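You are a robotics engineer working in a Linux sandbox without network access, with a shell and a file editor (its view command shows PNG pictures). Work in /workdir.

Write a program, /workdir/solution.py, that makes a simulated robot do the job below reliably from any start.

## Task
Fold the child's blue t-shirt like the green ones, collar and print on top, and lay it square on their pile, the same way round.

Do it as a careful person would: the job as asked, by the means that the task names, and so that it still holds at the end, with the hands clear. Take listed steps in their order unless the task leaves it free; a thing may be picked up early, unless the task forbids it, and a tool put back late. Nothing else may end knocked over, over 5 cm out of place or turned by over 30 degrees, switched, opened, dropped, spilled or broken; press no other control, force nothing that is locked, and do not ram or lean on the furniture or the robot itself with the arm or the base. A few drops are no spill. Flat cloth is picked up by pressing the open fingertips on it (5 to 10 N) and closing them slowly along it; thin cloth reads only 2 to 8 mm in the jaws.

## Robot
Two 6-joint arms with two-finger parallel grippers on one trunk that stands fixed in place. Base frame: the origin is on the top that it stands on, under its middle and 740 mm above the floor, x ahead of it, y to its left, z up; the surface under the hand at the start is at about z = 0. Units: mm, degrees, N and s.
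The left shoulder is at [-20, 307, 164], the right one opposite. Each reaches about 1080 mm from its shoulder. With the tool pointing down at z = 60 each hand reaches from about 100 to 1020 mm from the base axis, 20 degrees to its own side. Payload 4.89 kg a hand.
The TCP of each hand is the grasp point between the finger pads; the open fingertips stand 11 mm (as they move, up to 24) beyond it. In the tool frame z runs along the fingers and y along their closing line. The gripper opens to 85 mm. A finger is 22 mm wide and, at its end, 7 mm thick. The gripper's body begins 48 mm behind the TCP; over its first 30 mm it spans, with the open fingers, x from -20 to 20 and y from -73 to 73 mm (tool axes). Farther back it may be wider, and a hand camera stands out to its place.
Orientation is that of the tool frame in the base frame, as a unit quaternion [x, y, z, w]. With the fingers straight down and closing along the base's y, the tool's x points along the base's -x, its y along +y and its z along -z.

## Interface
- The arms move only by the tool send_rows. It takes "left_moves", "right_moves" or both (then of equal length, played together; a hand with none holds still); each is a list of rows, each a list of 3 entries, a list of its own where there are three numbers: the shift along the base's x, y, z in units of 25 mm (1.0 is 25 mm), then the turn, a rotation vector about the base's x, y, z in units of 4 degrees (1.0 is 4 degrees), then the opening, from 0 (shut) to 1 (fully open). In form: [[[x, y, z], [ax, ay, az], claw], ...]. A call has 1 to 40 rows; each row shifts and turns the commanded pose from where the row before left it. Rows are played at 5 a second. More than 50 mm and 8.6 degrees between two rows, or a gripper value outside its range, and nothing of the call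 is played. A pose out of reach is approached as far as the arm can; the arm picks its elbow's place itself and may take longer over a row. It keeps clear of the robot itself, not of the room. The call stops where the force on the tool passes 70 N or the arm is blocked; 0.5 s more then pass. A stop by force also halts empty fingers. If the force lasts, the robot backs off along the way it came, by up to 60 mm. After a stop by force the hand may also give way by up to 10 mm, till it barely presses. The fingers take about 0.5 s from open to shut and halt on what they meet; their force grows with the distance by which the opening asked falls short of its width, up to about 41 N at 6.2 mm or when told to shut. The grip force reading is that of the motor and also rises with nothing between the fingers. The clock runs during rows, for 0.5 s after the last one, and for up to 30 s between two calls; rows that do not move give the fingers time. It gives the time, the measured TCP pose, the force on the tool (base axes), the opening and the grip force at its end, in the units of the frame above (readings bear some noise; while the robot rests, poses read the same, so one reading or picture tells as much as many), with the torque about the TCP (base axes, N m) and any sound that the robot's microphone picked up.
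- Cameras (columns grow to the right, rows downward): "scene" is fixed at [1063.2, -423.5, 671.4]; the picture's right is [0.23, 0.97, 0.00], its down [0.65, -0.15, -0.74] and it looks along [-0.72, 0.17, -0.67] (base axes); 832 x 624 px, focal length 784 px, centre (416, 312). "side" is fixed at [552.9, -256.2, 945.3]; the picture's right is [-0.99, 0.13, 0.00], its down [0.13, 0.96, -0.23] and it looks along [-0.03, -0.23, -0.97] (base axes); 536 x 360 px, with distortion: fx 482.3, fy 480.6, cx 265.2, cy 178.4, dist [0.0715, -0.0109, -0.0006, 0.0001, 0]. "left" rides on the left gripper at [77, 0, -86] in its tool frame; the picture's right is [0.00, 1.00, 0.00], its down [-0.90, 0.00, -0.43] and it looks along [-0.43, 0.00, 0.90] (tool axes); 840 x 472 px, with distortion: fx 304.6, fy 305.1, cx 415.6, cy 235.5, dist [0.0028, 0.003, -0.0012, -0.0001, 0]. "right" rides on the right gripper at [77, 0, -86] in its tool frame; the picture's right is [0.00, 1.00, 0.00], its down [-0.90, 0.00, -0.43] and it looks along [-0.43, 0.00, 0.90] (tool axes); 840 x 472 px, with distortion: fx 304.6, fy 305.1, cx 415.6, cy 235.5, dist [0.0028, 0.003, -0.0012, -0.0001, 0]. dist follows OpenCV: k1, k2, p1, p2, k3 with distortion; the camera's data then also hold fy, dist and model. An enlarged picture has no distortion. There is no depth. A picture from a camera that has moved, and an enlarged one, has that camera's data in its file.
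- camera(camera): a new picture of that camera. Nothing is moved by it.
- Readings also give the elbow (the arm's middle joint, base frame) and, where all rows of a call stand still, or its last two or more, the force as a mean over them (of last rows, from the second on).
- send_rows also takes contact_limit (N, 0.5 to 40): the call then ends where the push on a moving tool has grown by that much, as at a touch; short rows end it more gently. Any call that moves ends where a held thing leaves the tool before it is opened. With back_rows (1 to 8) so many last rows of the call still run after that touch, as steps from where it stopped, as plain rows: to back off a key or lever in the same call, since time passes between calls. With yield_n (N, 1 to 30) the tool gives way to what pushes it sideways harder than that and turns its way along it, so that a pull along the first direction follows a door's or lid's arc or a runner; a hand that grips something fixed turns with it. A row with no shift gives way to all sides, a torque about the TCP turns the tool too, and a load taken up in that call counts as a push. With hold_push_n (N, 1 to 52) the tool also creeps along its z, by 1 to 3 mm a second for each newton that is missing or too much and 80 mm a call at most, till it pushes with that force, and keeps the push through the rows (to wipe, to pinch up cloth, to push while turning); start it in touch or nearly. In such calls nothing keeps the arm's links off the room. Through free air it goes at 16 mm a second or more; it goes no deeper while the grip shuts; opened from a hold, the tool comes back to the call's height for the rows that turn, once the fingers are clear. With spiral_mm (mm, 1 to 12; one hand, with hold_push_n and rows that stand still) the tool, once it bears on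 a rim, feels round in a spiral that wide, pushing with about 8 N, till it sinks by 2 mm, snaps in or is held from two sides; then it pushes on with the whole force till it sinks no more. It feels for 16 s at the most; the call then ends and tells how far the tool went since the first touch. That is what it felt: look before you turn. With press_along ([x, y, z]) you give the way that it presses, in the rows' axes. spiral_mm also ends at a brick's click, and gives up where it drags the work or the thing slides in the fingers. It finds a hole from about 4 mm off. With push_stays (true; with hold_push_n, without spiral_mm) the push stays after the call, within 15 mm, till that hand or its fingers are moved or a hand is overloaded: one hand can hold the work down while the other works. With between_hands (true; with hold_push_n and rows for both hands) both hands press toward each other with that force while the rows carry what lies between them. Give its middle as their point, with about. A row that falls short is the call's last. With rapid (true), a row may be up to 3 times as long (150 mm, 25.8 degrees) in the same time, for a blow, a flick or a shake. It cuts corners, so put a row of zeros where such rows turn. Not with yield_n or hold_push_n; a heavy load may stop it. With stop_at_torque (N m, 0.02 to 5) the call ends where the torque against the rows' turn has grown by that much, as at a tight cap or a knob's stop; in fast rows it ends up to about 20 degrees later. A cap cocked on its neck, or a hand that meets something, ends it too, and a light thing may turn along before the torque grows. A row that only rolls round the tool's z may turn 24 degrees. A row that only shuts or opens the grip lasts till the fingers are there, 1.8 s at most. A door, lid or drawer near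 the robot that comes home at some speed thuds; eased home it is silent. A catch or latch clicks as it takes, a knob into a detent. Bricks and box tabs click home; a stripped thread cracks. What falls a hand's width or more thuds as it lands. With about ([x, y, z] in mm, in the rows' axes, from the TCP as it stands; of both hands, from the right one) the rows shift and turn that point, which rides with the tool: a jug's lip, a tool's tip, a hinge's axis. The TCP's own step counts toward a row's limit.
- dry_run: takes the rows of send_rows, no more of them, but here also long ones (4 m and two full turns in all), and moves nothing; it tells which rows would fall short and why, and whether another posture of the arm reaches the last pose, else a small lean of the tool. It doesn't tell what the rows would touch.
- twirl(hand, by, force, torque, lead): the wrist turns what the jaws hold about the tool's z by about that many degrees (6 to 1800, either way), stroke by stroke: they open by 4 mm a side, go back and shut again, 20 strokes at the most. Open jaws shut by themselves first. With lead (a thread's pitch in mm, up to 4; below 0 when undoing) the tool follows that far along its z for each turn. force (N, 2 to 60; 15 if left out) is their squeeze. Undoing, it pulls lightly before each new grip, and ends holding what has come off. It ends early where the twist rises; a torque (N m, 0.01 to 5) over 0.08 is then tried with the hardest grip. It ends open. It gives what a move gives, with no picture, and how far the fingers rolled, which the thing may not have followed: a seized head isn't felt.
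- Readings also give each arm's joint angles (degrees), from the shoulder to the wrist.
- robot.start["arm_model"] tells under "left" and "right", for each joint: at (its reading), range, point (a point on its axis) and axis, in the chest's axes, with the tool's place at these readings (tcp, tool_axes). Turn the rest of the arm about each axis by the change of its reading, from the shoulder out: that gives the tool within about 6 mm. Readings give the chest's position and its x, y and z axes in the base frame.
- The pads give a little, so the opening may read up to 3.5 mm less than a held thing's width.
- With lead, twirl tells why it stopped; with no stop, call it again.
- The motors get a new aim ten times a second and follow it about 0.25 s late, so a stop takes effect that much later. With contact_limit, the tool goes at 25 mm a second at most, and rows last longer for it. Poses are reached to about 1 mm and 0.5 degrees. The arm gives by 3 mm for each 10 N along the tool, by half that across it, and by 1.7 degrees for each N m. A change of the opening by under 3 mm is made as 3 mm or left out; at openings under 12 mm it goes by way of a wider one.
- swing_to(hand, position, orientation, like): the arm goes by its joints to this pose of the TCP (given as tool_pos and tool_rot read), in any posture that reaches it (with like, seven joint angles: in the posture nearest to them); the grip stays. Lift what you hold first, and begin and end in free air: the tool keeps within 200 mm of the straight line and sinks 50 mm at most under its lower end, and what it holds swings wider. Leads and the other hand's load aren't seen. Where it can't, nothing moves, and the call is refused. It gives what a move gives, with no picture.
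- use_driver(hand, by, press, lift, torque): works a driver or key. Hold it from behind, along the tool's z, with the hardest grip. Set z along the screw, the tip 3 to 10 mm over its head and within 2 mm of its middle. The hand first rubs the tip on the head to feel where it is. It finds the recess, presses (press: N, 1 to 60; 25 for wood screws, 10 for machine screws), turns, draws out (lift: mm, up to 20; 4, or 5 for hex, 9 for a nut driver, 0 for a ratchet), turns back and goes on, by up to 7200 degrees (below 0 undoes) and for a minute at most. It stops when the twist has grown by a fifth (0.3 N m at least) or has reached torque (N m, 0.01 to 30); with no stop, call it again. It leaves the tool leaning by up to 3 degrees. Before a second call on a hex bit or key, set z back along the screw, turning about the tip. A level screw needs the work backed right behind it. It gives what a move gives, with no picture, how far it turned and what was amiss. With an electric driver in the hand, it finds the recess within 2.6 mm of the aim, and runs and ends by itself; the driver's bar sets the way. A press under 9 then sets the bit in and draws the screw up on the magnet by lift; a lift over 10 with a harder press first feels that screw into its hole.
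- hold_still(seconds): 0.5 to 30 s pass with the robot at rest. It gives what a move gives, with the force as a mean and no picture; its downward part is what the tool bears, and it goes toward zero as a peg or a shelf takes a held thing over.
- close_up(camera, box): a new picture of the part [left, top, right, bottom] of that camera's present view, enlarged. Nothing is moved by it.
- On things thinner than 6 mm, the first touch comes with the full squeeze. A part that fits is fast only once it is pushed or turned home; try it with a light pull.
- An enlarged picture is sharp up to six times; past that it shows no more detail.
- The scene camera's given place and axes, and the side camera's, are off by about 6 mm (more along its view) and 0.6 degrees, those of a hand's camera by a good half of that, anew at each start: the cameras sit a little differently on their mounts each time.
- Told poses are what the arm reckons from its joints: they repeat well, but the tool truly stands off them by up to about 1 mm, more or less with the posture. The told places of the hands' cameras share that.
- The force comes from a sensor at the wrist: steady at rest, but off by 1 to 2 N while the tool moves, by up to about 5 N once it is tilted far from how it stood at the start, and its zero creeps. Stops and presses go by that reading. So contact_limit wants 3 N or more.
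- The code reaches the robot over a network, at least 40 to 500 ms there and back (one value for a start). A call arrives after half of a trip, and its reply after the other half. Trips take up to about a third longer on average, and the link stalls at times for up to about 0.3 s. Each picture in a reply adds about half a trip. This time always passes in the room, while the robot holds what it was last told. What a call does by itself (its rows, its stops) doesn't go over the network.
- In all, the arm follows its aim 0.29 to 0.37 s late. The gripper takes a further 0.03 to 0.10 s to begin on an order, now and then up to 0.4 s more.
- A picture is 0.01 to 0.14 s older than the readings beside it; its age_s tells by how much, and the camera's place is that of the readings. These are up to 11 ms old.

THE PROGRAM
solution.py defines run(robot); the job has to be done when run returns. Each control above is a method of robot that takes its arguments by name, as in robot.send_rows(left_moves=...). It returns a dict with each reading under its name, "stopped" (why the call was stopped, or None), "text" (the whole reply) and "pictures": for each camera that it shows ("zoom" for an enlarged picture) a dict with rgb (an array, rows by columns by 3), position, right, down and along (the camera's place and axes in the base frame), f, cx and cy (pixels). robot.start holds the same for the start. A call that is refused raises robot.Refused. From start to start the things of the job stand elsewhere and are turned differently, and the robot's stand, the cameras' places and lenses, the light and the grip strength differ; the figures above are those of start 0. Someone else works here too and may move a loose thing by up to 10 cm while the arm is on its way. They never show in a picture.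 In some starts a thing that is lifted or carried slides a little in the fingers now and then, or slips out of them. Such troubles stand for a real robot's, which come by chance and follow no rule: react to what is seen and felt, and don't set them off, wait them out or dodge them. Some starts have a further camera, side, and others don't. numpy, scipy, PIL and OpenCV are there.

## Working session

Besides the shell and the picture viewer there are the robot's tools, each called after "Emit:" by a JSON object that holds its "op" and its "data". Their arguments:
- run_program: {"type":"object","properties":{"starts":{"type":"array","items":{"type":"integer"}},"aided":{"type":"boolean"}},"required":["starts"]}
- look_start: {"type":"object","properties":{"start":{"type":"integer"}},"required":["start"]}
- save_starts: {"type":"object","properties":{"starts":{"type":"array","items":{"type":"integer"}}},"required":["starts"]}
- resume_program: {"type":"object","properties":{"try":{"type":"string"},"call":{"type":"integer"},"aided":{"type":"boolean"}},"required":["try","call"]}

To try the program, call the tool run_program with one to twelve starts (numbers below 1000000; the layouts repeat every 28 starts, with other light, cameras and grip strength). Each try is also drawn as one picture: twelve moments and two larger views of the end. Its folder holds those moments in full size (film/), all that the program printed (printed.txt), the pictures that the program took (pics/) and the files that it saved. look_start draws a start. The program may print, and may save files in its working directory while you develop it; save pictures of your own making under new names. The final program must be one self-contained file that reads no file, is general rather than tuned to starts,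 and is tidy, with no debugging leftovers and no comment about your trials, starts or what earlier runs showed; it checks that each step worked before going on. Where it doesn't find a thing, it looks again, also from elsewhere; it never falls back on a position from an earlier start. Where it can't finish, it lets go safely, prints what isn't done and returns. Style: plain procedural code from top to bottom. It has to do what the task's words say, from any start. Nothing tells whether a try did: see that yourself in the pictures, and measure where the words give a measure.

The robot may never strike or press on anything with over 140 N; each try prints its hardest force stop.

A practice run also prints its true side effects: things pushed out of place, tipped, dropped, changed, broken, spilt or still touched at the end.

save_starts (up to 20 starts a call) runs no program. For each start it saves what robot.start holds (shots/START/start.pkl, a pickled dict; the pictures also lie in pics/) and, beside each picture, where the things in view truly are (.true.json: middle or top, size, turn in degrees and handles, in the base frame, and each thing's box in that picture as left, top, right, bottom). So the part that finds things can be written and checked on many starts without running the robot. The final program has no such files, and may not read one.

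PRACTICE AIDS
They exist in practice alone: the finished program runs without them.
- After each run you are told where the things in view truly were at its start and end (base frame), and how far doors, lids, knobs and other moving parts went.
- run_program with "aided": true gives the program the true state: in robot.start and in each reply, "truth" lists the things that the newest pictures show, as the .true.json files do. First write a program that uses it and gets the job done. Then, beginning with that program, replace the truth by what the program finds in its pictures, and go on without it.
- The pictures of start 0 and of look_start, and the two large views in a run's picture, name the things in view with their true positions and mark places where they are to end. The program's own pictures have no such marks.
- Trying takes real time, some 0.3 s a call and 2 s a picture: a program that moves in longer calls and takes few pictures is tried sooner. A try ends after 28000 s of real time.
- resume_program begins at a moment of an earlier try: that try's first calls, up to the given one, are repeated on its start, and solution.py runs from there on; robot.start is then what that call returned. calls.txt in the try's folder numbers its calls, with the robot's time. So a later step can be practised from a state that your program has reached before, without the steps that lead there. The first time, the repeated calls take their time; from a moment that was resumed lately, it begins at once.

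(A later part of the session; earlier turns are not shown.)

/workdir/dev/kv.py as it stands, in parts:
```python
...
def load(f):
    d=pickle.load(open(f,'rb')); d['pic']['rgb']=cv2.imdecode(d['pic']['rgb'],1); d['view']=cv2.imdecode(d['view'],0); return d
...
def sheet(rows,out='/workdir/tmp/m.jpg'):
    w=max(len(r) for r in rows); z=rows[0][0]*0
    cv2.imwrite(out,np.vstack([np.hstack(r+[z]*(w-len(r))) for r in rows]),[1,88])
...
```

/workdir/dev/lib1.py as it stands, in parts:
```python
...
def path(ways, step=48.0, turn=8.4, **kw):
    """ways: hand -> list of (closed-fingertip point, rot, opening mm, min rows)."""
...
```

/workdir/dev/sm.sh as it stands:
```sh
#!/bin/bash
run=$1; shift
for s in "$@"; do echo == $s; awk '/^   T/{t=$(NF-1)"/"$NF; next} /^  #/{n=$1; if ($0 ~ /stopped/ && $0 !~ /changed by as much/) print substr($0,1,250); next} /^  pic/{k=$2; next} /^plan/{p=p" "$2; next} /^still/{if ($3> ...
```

View /workdir/tmp/m.jpg

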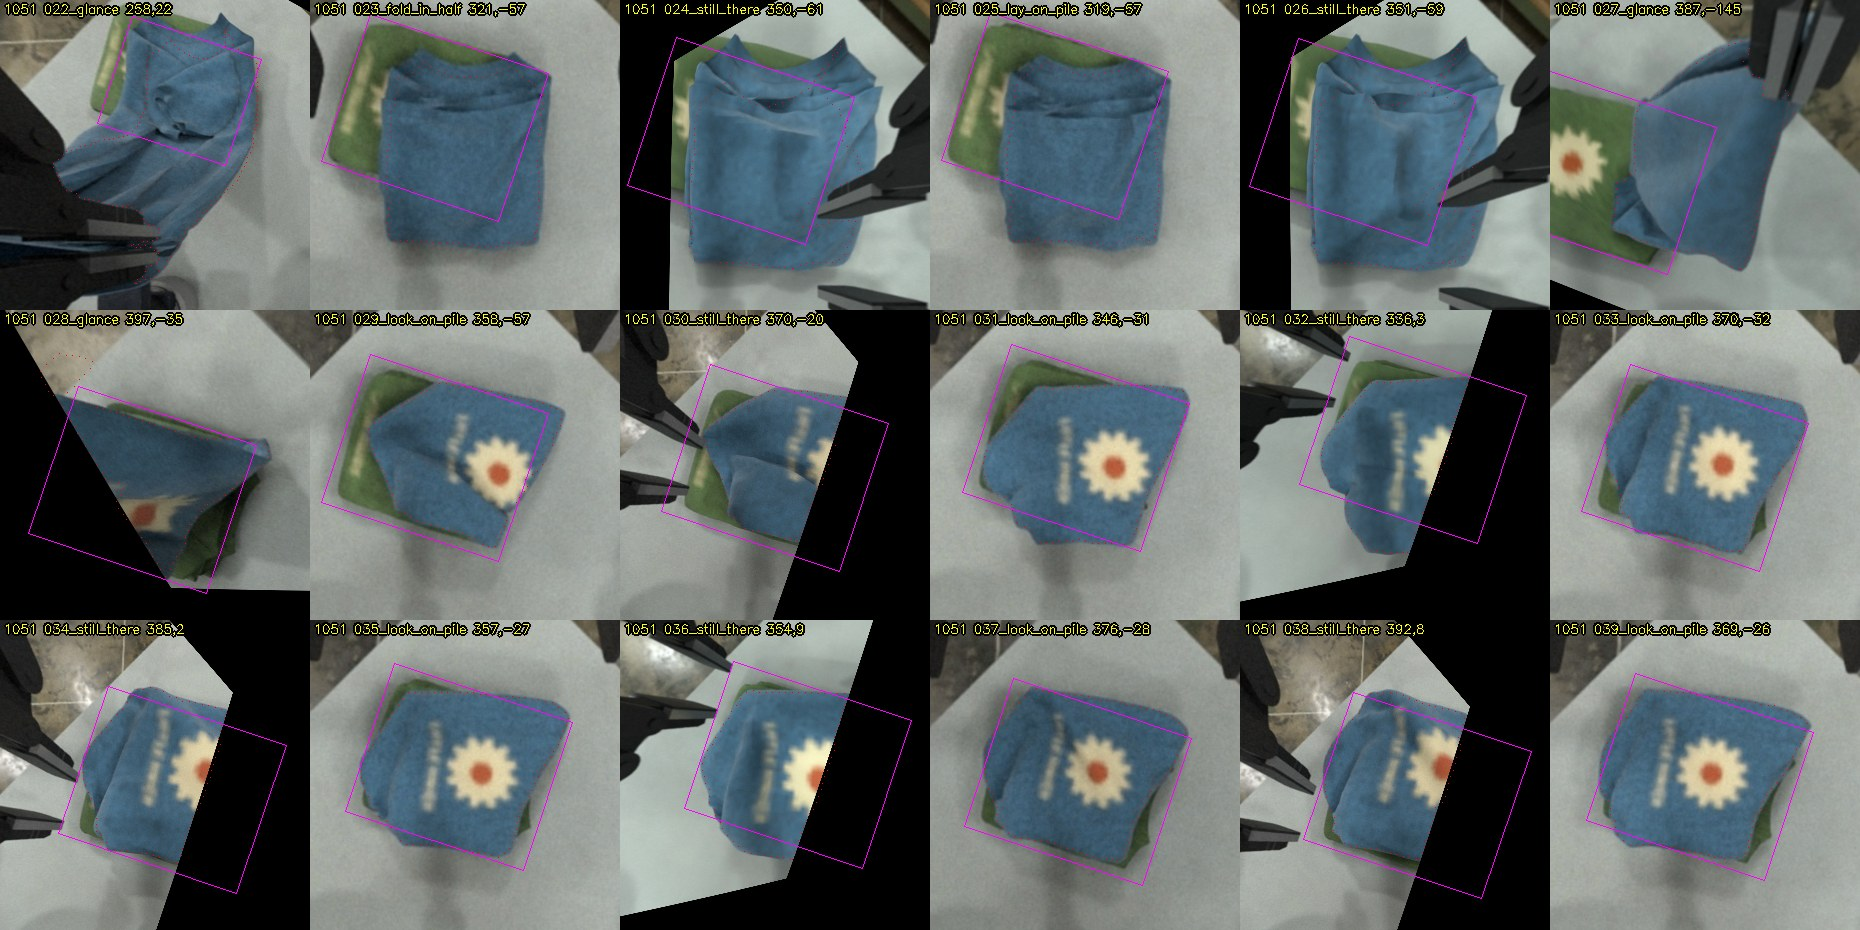

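```bash
cd /workdir; for d in runs/019_* runs/023_* runs/015_*; do if grep -q "^drawn" $d/log.txt; then echo "== $d"; grep -E "^(pile \(|site|strip|drawn|packet)" $d/log.txt | cut -c1-100; fi; done; grep -n -B3 -A12 "^drawn" runs/023_start1051/log.txt | cut -c1-220
```

```text
== runs/019_start1017
pile (470 -5.1) -157 187 225
site (100 -5.0) 0.0 69 True 175
strip (92 -12) 0.6 415
drawn (-2.6 -16)
strip (122 -4.3) -1.7 213
packet (118 -4.0) -2.2 156 220 0.0 168 33904
packet (581 39) 202 159 239 -158 177 37688
== runs/019_start1028
pile (471 -14) -131 188 224
site (100 0.0) 0.0 66 True 175
strip (85 -7.9) 2.6 427
drawn (-11 -0.2)
strip (140 -0.8) 8.8 207
packet (137 2.5) 5.0 164 221 4.4 182 34748
packet (550 80) 227 166 233 -133 183 38324
== runs/023_start1033
pile (455 -32) -136 189 226
site (100 -55) 0.0 36 True 175
strip (95 -47) 1.2 430
drawn (1.0 -6.9)
strip (142 -44) 0.5 214
packet (139 -42) 0.9 182 211 1.0 189 36204
== runs/023_start1051
pile (367 -20) -108 191 231
site (95 -50) 0.0 22 True 145
strip (90 -62) 2.1 435
drawn (1.2 131)
strip (217 -55) -0.9 226
packet (215 -54) -0.8 183 223 -2.2 190 38608
packet (215 -54) 0.9 180 223 -2.2 189 38412
130-  pic 21 glance left
131-   T ((108 -118 265) (125 -17 273) (321 -106 48) (326 -12 60) (420 -55 44)) 0.43 277
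132-  pic 22 glance right
133:drawn (1.2 131)
134-  #78 t=194.7 real 57 (l (374 10 82) w4.4 F (-0.5 0.3 0.3) off2) (r (394 -119 82) w4.4 F (-0.7 1.1 3.9) off1) 
135-  #79 t=196.6 real 21 (l (391 10 167) w24.5 F (-0.7 0.3 0.2) off1) (r (411 -118 166) w24.5 F (0.2 0.8 3.4) off2) 
136-  #80 t=200.9 real 7 (l (399 471 325) w85.2 F (0.1 0.3 0.0) off1) (r (300 -57 401) w85.2 F (0.1 0.5 2.8) off2) 
137-   T ((395 -101 47) (382 -11 54) (321 -106 47) (328 -13 55) (420 -55 44)) 0.28 79
138-  pic 23 fold_in_half right
139-strip (217 -55) -0.9 226
140-packet (215 -54) -0.8 183 223 -2.2 190 38608
141-plan -3.2 (left (231 11 22 -91 0.0 0.0 40) (335 91 61 -18 -16 -47 0.0)) (right (229 -120 35 89 0.0 0.0 40) (459 50 61 162 -16 -47 0.0))
142-plan 18 (left (230 -54 52 -91 0.0 0.0 40) (397 70 61 -18 -16 -47 0.0))
143-  #82 t=207.3 real 7 (l (230 -54 144) w40.0 F (-1.0 0.5 0.5) off1) (r (399 -470 323) w85.2 F (-0.5 -0.1 0.1) off2) 
144-   T ((395 -101 47) (382 -11 54) (321 -106 47) (328 -13 55) (420 -55 44)) 0.28 79
145-  pic 24 still_there left
```

```bash
cd /workdir; export OMP_NUM_THREADS=1 OPENBLAS_NUM_THREADS=1; bash dev/sm.sh 023 1010 1024 1033; grep -n -A22 "^packet" runs/023_start1010/log.txt | cut -c1-220
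```

```text
== 1010
table (-146 388) 45 1608 702   [k3 #4 0.28/67 ]
pile (120 -209) 142 186 228   [k6 #11 0.28/67 ]
site (93 44) 15 38 False 175   [k7 #16 0.28/67 plans 15 13]
hem (249 114) 11 289 1.0 -18   [k11 #32 0.62/31 ]
hem (71 56) 12 302 1.0 -5.4   [k15 #47 0.96/35 plans 14]
spread (71 56) 13 426 (394 401) -245 250 143292   [k15 #47 0.96/35 ]
beyond -1 66   [k15 #47 0.96/35 ]
beyond -1 154   [k15 #47 0.96/35 ]
body (66 64) 13   [k19 #61 0.77/28 plans 7.5]
beyond -1 8.6   [k19 #61 0.77/28 ]
beyond -1 2.9   [k19 #61 0.77/28 ]
beyond 1 66   [k19 #61 0.77/28 ]
beyond 1 160   [k19 #61 0.77/28 ]
body (69 57) 13   [k22 #72 0.51/37 plans 10]
beyond 1 -17   [k22 #72 0.51/37 ]
beyond 1 -11   [k22 #72 0.51/37 ]
strip (63 68) 12 429   [k22 #72 0.51/37 ]
dry right hand would fall short: row 1, 2, 3 (row 1: the arm would meet the robot's body; short by 35.0 mm and 0.0 degrees; another posture of the arm   [k24 #74 0.51/37 plans -25]
strip (259 111) 12 216   [k25 #86 0.27/39 ]
packet (255 110) 12 182 223 11 185 37572   [k25 #86 0.27/39 ]
pile now ((120 -213) 144 191 220)   [k28 #95 0.11/310 plans -119 14]
pulls (20 32 22 26) 9.1   [k31 #104 0.20/98 ]
pulls (22 11 33 46) 20   [k35 #118 0.22/94 plans 11]
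pulls (20 11 23 0.7) 15   [k39 #133 0.25/86 plans 17]
pulls (29 15 10 0.0) 10   [k43 #148 0.26/81 plans 16]
dry right hand would fall short: row 40 (row 40: the arm would meet the robot's body; short by 16.0 mm and 5.0 degrees; no clear posture reaches the l   [k44 #150 0.26/81 plans -78]
pulls (15 13 15 0.0) 5.5   [k47 #164 0.26/86 ]
beyond the pile (15 -7.4 4.9 -6.1) 36080 926   [k47 #164 0.26/86 ]
== 1024
table (-181 -420) 0.0 1794 1884   [k3 #4 0.28/67 ]
pile (519 272) -104 188 226   [k4 #7 0.28/67 ]
site (160 -145) 0.0 70 False 175   [k5 #11 0.28/67 plans 6.8 6.7 6.8 6.8 6.8]
hem (351 -130) -3.6 293 1.0 -16   [k9 #27 0.60/35 ]
hem (147 -139) 0.8 304 1.0 -1.6   [k12 #41 0.91/28 plans 15]
spread (147 -139) 0.8 418 (385 390) -223 237 134376   [k12 #41 0.91/28 ]
beyond -1 66   [k12 #41 0.91/28 ]
beyond -1 131   [k12 #41 0.91/28 ]
body (145 -129) 0.2   [k15 #52 0.70/38 plans 14]
beyond -1 -16   [k15 #52 0.70/38 ]
beyond -1 -11   [k15 #52 0.70/38 ]
beyond 1 69   [k15 #52 0.70/38 ]
beyond 1 144   [k15 #52 0.70/38 ]
body (144 -127) 0.2   [k16 #60 0.70/38 plans 7.9]
beyond 1 71   [k16 #60 0.70/38 ]
beyond 1 144   [k16 #60 0.70/38 ]
  #63 t=177.8 real 2 (l (181 -270 164) w34.8 F (1.2 0.9 0.0) off0) (r (438 -347 98) w32.9 F (0.2 -0.8 -0.2) off0) stopped in row 1 (left hand): the arm was blocked (arm near the other arm); the commanded pose is now the meas
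body (145 -128) 0.3   [k17 #68 0.70/38 plans 8.1]
beyond 1 70   [k17 #68 0.70/38 ]
beyond 1 145   [k17 #68 0.70/38 ]
  #73 t=205.0 real 2 (l (181 -262 156) w37.2 F (1.0 -0.1 0.1) off0) (r (436 -350 103) w37.9 F (-0.2 -0.6 0.1) off8) stopped in row 1 (left hand): the arm was blocked (arm near the other arm); the commanded pose is now the meas
body (145 -127) 0.3   [k18 #76 0.70/38 plans 8.6]
beyond 1 69   [k18 #76 0.70/38 ]
beyond 1 146   [k18 #76 0.70/38 ]
body (144 -125) -0.0   [k19 #84 0.70/38 plans 9.1]
beyond 1 73   [k19 #84 0.70/38 ]
beyond 1 147   [k19 #84 0.70/38 ]
body (145 -129) 0.4   [k20 #92 0.70/38 plans 9.0]
== 1033
table (-144 -382) 45 696 1620   [k3 #4 0.29/67 ]
pile (455 -32) -136 189 226   [k4 #7 0.29/67 ]
site (100 -55) 0.0 36 True 175   [k5 #11 0.29/67 plans 14]
hem (269 -34) -5.5 273 1.0 -18   [k9 #27 0.58/63 ]
hem (94 -52) -1.7 305 1.0 -1.9   [k13 #42 0.90/64 plans 15]
spread (94 -52) 1.3 435 (405 409) -231 233 133136   [k13 #42 0.90/64 ]
beyond -1 63   [k13 #42 0.90/64 ]
beyond -1 144   [k13 #42 0.90/64 ]
body (95 -43) 0.0   [k17 #55 0.71/64 plans 15]
beyond -1 0.2   [k17 #55 0.71/64 ]
beyond -1 6.9   [k17 #55 0.71/64 ]
beyond 1 63   [k17 #55 0.71/64 ]
beyond 1 146   [k17 #55 0.71/64 ]
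body (98 -53) 1.5   [k20 #66 0.49/77 plans 13]
beyond 1 -8.3   [k20 #66 0.49/77 ]
beyond 1 -1.3   [k20 #66 0.49/77 ]
strip (95 -47) 1.2 430   [k20 #66 0.49/77 ]
drawn (1.0 -6.9)   [k24 #76 0.30/272 plans 5.1]
strip (142 -44) 0.5 214   [k25 #81 0.26/49 ]
packet (139 -42) 0.9 182 211 1.0 189 36204   [k25 #81 0.26/49 ]
pile now ((461 -27) -135 195 212)   [k29 #93 0.10/302 plans 15]
pulls (6.2 0.0 3.9 0.0) -0.0   [k30 #98 0.28/79 ]
beyond the pile (10 12 -0.6 -0.5) 40420 952   [k30 #98 0.28/79 ]
148:packet (255 110) 12 182 223 11 185 37572
149-plan -119 (left (256 176 10 -78 0.0 0.0 40) (235 -215 61 -128 -40 30 0.0)) (right (283 49 10 -78 0.0 0.0 40) (155 -318 61 -128 -31 -8.6 0.0))
150-plan 14 (right (269 113 10 102 0.0 0.0 40) (195 -267 61 52 -40 30 0.0))
151-  #88 t=197.3 real 6 (l (400 470 323) w84.8 F (0.8 0.0 0.6) off2) (r (269 112 101) w39.6 F (0.4 -0.8 -0.1) off1) 
152-   T ((462 93 16) (448 188 7.0) (386 76 5.0) (350 181 14) (466 141 2.0)) 0.27 39
153-  pic 26 still_there right
154-still right 0.0 24140
155-dry every row is in reach
156-  #91 t=199.3 real 5 (r (270 112 31) w39.6 F (0.5 -0.8 1.0) off1) 
157-  #92 t=200.6 real 12 (r (270 112 29) w39.6 F (0.1 -1.2 3.8) off2) 
158-  #93 t=202.2 real 14 (r (270 112 28) w40.0 F (0.7 -1.2 5.8) off0) 
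159-  #94 t=204.1 real 21 (r (269 112 28) w4.0 F (0.3 -0.3 2.9) off0) 
160-  #95 t=210.0 real 59 (r (20 -132 315) w4.0 F (0.7 0.4 -0.3) off1) 
161-   T ((43 -174 75) (96 -151 95) (-30 -142 139) (53 -90 148) (12 -132 83)) 0.11 310
162-  pic 27 glance left
163-   T ((41 -176 75) (91 -161 95) (-31 -142 140) (54 -91 147) (10 -132 83)) 0.11 310
164-  pic 28 glance right
165-pile now ((120 -213) 144 191 220)
166-  #98 t=215.9 real 66 (r (209 -278 76) w4.0 F (0.5 0.3 1.1) off1) 
167-  #99 t=217.7 real 14 (r (230 -288 155) w23.9 F (1.6 0.4 0.4) off1) 
168-  #100 t=220.2 real 16 (l (400 470 323) w84.8 F (0.6 0.0 0.3) off1) (r (193 -208 402) w85.1 F (0.6 -0.4 -0.1) off1) 
169-   T ((41 -176 43) (103 -168 43) (44 -205 82) (119 -143 52) (39 -148 45)) 0.20 98
170-  pic 29 look_on_pile right
```

```bash
cd /workdir; export OMP_NUM_THREADS=1 OPENBLAS_NUM_THREADS=1; for s in 1019 1043; do grep -A24 "^packet" runs/023_start$s/log.txt | cut -c1-200; done; python - <<'E'
import sys; sys.path.insert(0,'dev')
from kv import *
rows=[]
for s in (1010,1019,1043):
    fs=sorted(glob.glob(f'runs/023_start{s}/k_*.pkl'))
    g=[f for f in fs if 'glance' in f][-2:]
    p=[f for f in fs if 'look_on_pile' in f][:1]
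    rows.append([cv2.resize(load(f)['pic']['rgb'][...,::-1],(630,354)) for f in g+p])
sheet(rows)
E
```

```text
packet (322 -73) -1.9 172 218 -1.1 180 36144
plan -74 (left (339 -14 10 -92 0.0 0.0 40) (424 -491 60 -115 -21 -25 0.0)) (right (335 -134 10 88 0.0 0.0 40) (374 -600 60 65 -45 21 0.0))
plan 11 (right (337 -74 10 88 0.0 0.0 40) (399 -545 60 65 -45 21 0.0))
  #77 t=225.0 real 6 (l (400 470 324) w85.1 F (1.0 -0.1 -0.3) off1) (r (337 -74 102) w39.9 F (0.1 -0.6 0.5) off1) 
   T ((521 -113 5.0) (532 -49 8.0) (441 -134 12) (440 -40 20) (532 -81 2.0)) 0.27 34
  pic 22 still_there right
still right 0.0 23392
dry every row is in reach
  #80 t=227.7 real 8 (r (336 -74 32) w40.3 F (-0.1 -1.1 1.5) off1) 
  #81 t=229.4 real 18 (r (337 -74 30) w40.3 F (-0.5 -1.2 2.6) off1) 
  #82 t=231.3 real 18 (r (337 -74 28) w40.3 F (-0.7 -0.5 6.9) off0) 
  #83 t=238.4 real 60 (r (336 -74 30) w7.6 F (-0.2 -0.5 5.4) off0) 
  #84 t=244.6 real 49 (r (204 -455 311) w4.0 F (-0.4 -1.1 -1.0) off1) 
   T ((184 -496 99) (234 -456 97) (147 -486 149) (236 -438 174) (181 -450 79)) 0.09 308
  pic 23 glance left
   T ((184 -496 99) (234 -456 97) (147 -486 149) (235 -438 174) (181 -450 79)) 0.09 308
  pic 24 glance right
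pile now ((313 -508) 154 188 217)
  #87 t=251.2 real 63 (r (415 -553 76) w4.0 F (-2.3 -1.7 0.3) off2) 
  #88 t=253.3 real 21 (r (436 -563 156) w24.1 F (-2.0 -1.2 -0.3) off1) 
  #89 t=256.4 real 5 (l (400 470 324) w85.1 F (0.7 -0.3 -0.1) off1) (r (388 -507 402) w85.1 F (-0.9 -1.6 0.7) off1) 
   T ((217 -519 46) (251 -456 51) (244 -534 69) (314 -466 50) (209 -461 41)) 0.27 80
  pic 25 look_on_pile right
pulls (4.7 0.4 8.2 0.0) 4.4
beyond the pile (-3.7 -4.4 3.8 -5.0) 36212 965
packet (332 25) -73 176 207 -73 179 34932
plan -403 (left (395 29 10 17 0.0 0.0 40) (539 -554 59 69 -32 -32 0.0)) (right (277 -7.6 10 17 0.0 0.0 40) (496 -670 59 69 -47 18 0.0))
plan 18 (right (336 10 10 17 0.0 0.0 40) (518 -612 59 69 -47 18 0.0))
  #72 t=183.1 real 3 (l (400 470 323) w84.9 F (-0.4 0.6 -0.8) off1) (r (336 10 102) w39.6 F (-0.3 -0.6 0.2) off2) 
   T ((366 -180 2.0) (411 -168 2.0) (303 -95 5.0) (411 -51 16) (388 -159 2.0)) 0.25 42
  pic 21 still_there right
still right 0.0 24156
dry every row is in reach
  #75 t=184.6 real 5 (r (336 11 32) w39.6 F (0.0 0.0 4.0) off1) 
  #76 t=185.9 real 12 (r (336 11 32) w39.9 F (-0.8 -0.1 4.8) off1) 
  #77 t=187.3 real 15 (r (336 11 31) w39.9 F (-0.5 -0.2 6.3) off0) 
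  #78 t=190.0 real 33 (r (336 11 32) w4.5 F (-0.6 -0.5 3.2) off0) 
  #79 t=195.8 real 62 (r (327 -542 300) w3.6 F (-0.2 -0.7 -0.1) off0) 
   T ((348 -588 73) (341 -533 83) (278 -569 154) (352 -494 169) (335 -528 71)) 0.09 296
  pic 22 glance left
   T ((340 -591 72) (333 -534 83) (274 -571 156) (349 -495 169) (329 -532 71)) 0.09 296
  pic 23 glance right
pile now ((434 -579) 159 189 221)
  #82 t=201.0 real 59 (r (534 -619 74) w3.6 F (-2.0 -1.2 0.4) off2) 
  #83 t=202.7 real 11 (r (555 -628 154) w23.7 F (-1.2 -1.2 0.6) off2) 
  #84 t=205.6 real 4 (l (400 470 323) w84.9 F (-0.4 0.8 -0.8) off1) (r (510 -583 401) w85.2 F (-0.9 -0.8 -0.4) off2) 
   T ((345 -595 43) (356 -539 55) (384 -624 75) (429 -528 51) (335 -532 44)) 0.25 81
  pic 24 look_on_pile right
pulls (11 5.3 8.8 0.0) 6.2
plan 18 (right (481 -674 54 -21 0.0 0.0 28) (483 -687 58 -21 14 37 0.0))
```

View /workdir/tmp/m.jpg

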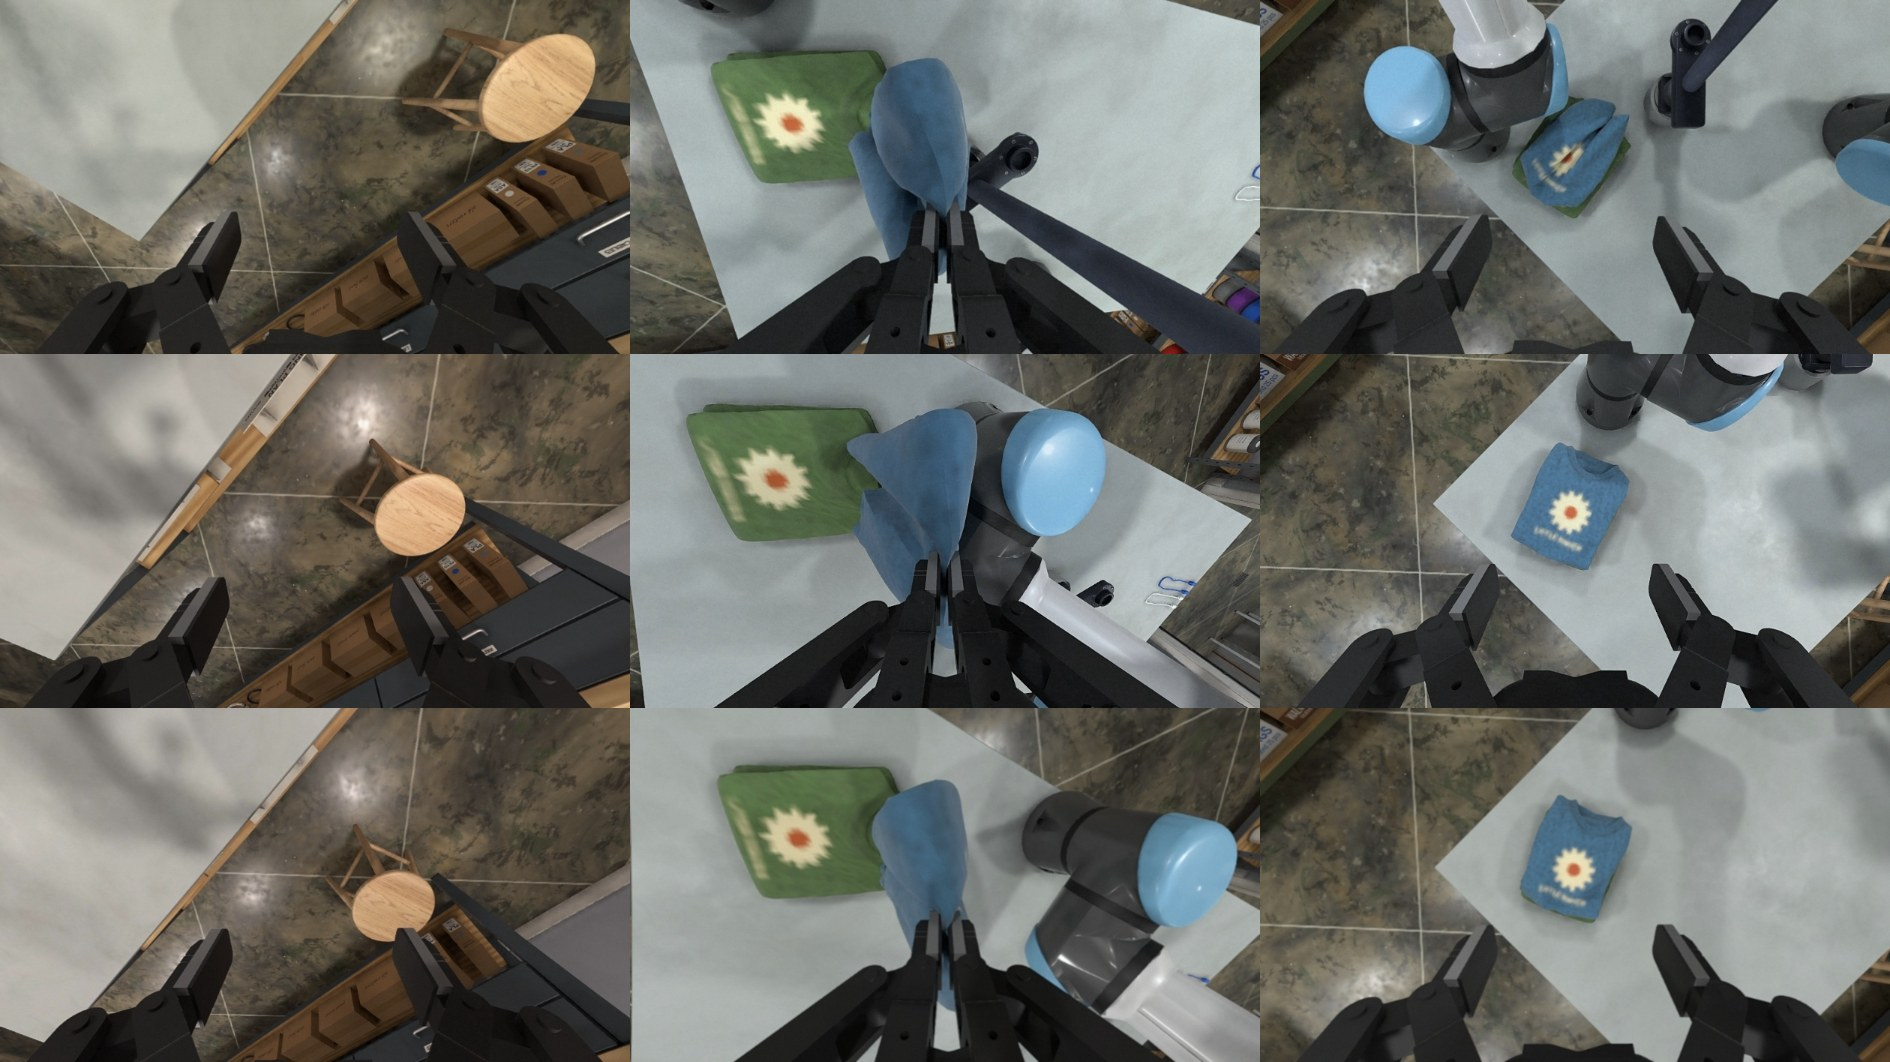

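```bash
cd /workdir; export OMP_NUM_THREADS=1 OPENBLAS_NUM_THREADS=1; grep -h "^dry" runs/0[12]*/log.txt | grep -v "every row" | cut -c1-260 | sed 's/[0-9.]\+/N/g' | sort | uniq -c | sort -rn | head; for d in runs/019_* runs/02[0-3]_*; do echo $d $(grep -m1 "^packet" $d/log.txt | cut -c1-40) $(awk '/^packet/{p=1} p&&/^  #/{print}' $d/log.txt | grep -oE " w[0-9]\.[0-9] " | head -6 | tr -d '\n') $(grep -m1 "^pulls" $d/log.txt); done; cat runs/023_start1010/calls.txt | sed -n 82,92p | cut -c1-150; cat dev/ed.py dev/build.py
```

```text
      1 dry right hand would fall short: row N, N, N (row N: the arm would meet the robot's body; short by N mm and N degrees; another posture of the arm reaches the last pose)
      1 dry right hand would fall short: row N (row N: the arm would meet the robot's body; short by N mm and N degrees; no clear posture reaches the last pose from here)
      1 dry right hand would fall short: row N (row N: the arm would meet the other arm; short by N mm and N degrees; another posture of the arm reaches the last pose)
      1 dry left hand would fall short: row N, N, N, N, N (row N: the arm would meet the other arm; short by N mm and N degrees; another posture of the arm reaches the last pose)
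      1 dry left hand would fall short: row N, N, N, N (row N: the arm would meet the other arm; short by N mm and N degrees; no clear posture reaches the last pose from here; it does with the tool turned by [-N, N, N] degrees about the base axes)
      1 dry left hand would fall short: row N, N (row N: the arm would meet the other arm; short by N mm and N degrees; no clear posture reaches the last pose from here)
runs/019_start1011 packet (329 -17) 3.2 163 210 2.5 167 329 w7.9 w7.2 w6.7 w7.2 w7.2 w7.2
runs/019_start1015
runs/019_start1017 packet (118 -4.0) -2.2 156 220 0.0 168 3 w8.6 w8.2 w7.4 w6.6 w8.2 w6.6
runs/019_start1022 packet (332 34) -69 172 221 -69 175 3520 w8.1 w8.9 w4.1 w7.8 w4.1 w7.8
runs/019_start1023
runs/019_start1028 packet (137 2.5) 5.0 164 221 4.4 182 347 w8.4 w7.3 w7.3 w6.4 w7.3 w6.4
runs/020_start1022 packet (331 33) -69 171 222 -68 174 3521 w6.3 w5.9 w5.9 w5.9 w5.9
runs/021_start1022 packet (331 34) -69 171 222 -68 175 3523 w4.4 w4.1 w4.1 w4.1
runs/022_start1022 packet (331 33) -69 172 222 -68 175 3520 w4.4 w4.4 w4.1 w3.0 w2.2 w3.7
runs/023_start1010 packet (255 110) 12 182 223 11 185 37572 w4.0 w4.0 w4.0 w2.0 w2.0 w3.6 pulls (20 32 22 26) 9.1
runs/023_start1019 packet (322 -73) -1.9 172 218 -1.1 180 3 w7.6 w4.0 w4.0 pulls (4.7 0.4 8.2 0.0) 4.4
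runs/023_start1024
runs/023_start1033 packet (139 -42) 0.9 182 211 1.0 189 362 w6.1 w6.5 w5.1 w5.5 w5.1 w5.5 pulls (6.2 0.0 3.9 0.0) -0.0
runs/023_start1043 packet (332 25) -73 176 207 -73 179 3493 w4.5 w3.6 w3.6 w2.4 w2.4 w3.6 pulls (11 5.3 8.8 0.0) 6.2
runs/023_start1051 packet (215 -54) -0.8 183 223 -2.2 190 3 w0.0 w1.5 w1.5 w1.5 w2.7 w2.4 pulls (39 0.0 55 9.4) 23
82 172.7 s send_rows
83 179.4 s send_rows
84 184.9 s send_rows
85 186.7 s send_rows
86 191.1 s send_rows
87 191.3 s camera
88 197.3 s send_rows
89 197.5 s camera
90 197.9 s dry_run
91 199.3 s send_rows
92 200.6 s send_rows
def sub(path, old, new):
    path='/workdir/src/'+path; s=open(path).read(); assert s.count(old)==1,(path,old,s.count(old)); open(path,'w').write(s.replace(old,new))
def between(path, a, b, new):
    path='/workdir/src/'+path; s=open(path).read(); i=s.index(a); j=s.index(b,i) if b else len(s); open(path,'w').write(s[:i]+new+s[j:])
import sys,glob,re
final='final' in sys.argv
src=''.join(open(f).read() for f in sorted(glob.glob('/workdir/src/[a-y]_*.py')))
if final: src=''.join(l for l in src.splitlines(True) if not l.rstrip().endswith('#D'))
else: src+=open('/workdir/src/z_dev.py').read()
out=next((a for a in sys.argv[1:] if a.endswith('.py')),'/workdir/solution.py')
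open(out,'w').write(src); compile(src,'s','exec'); print(out,len(src.splitlines()),'lines')
```

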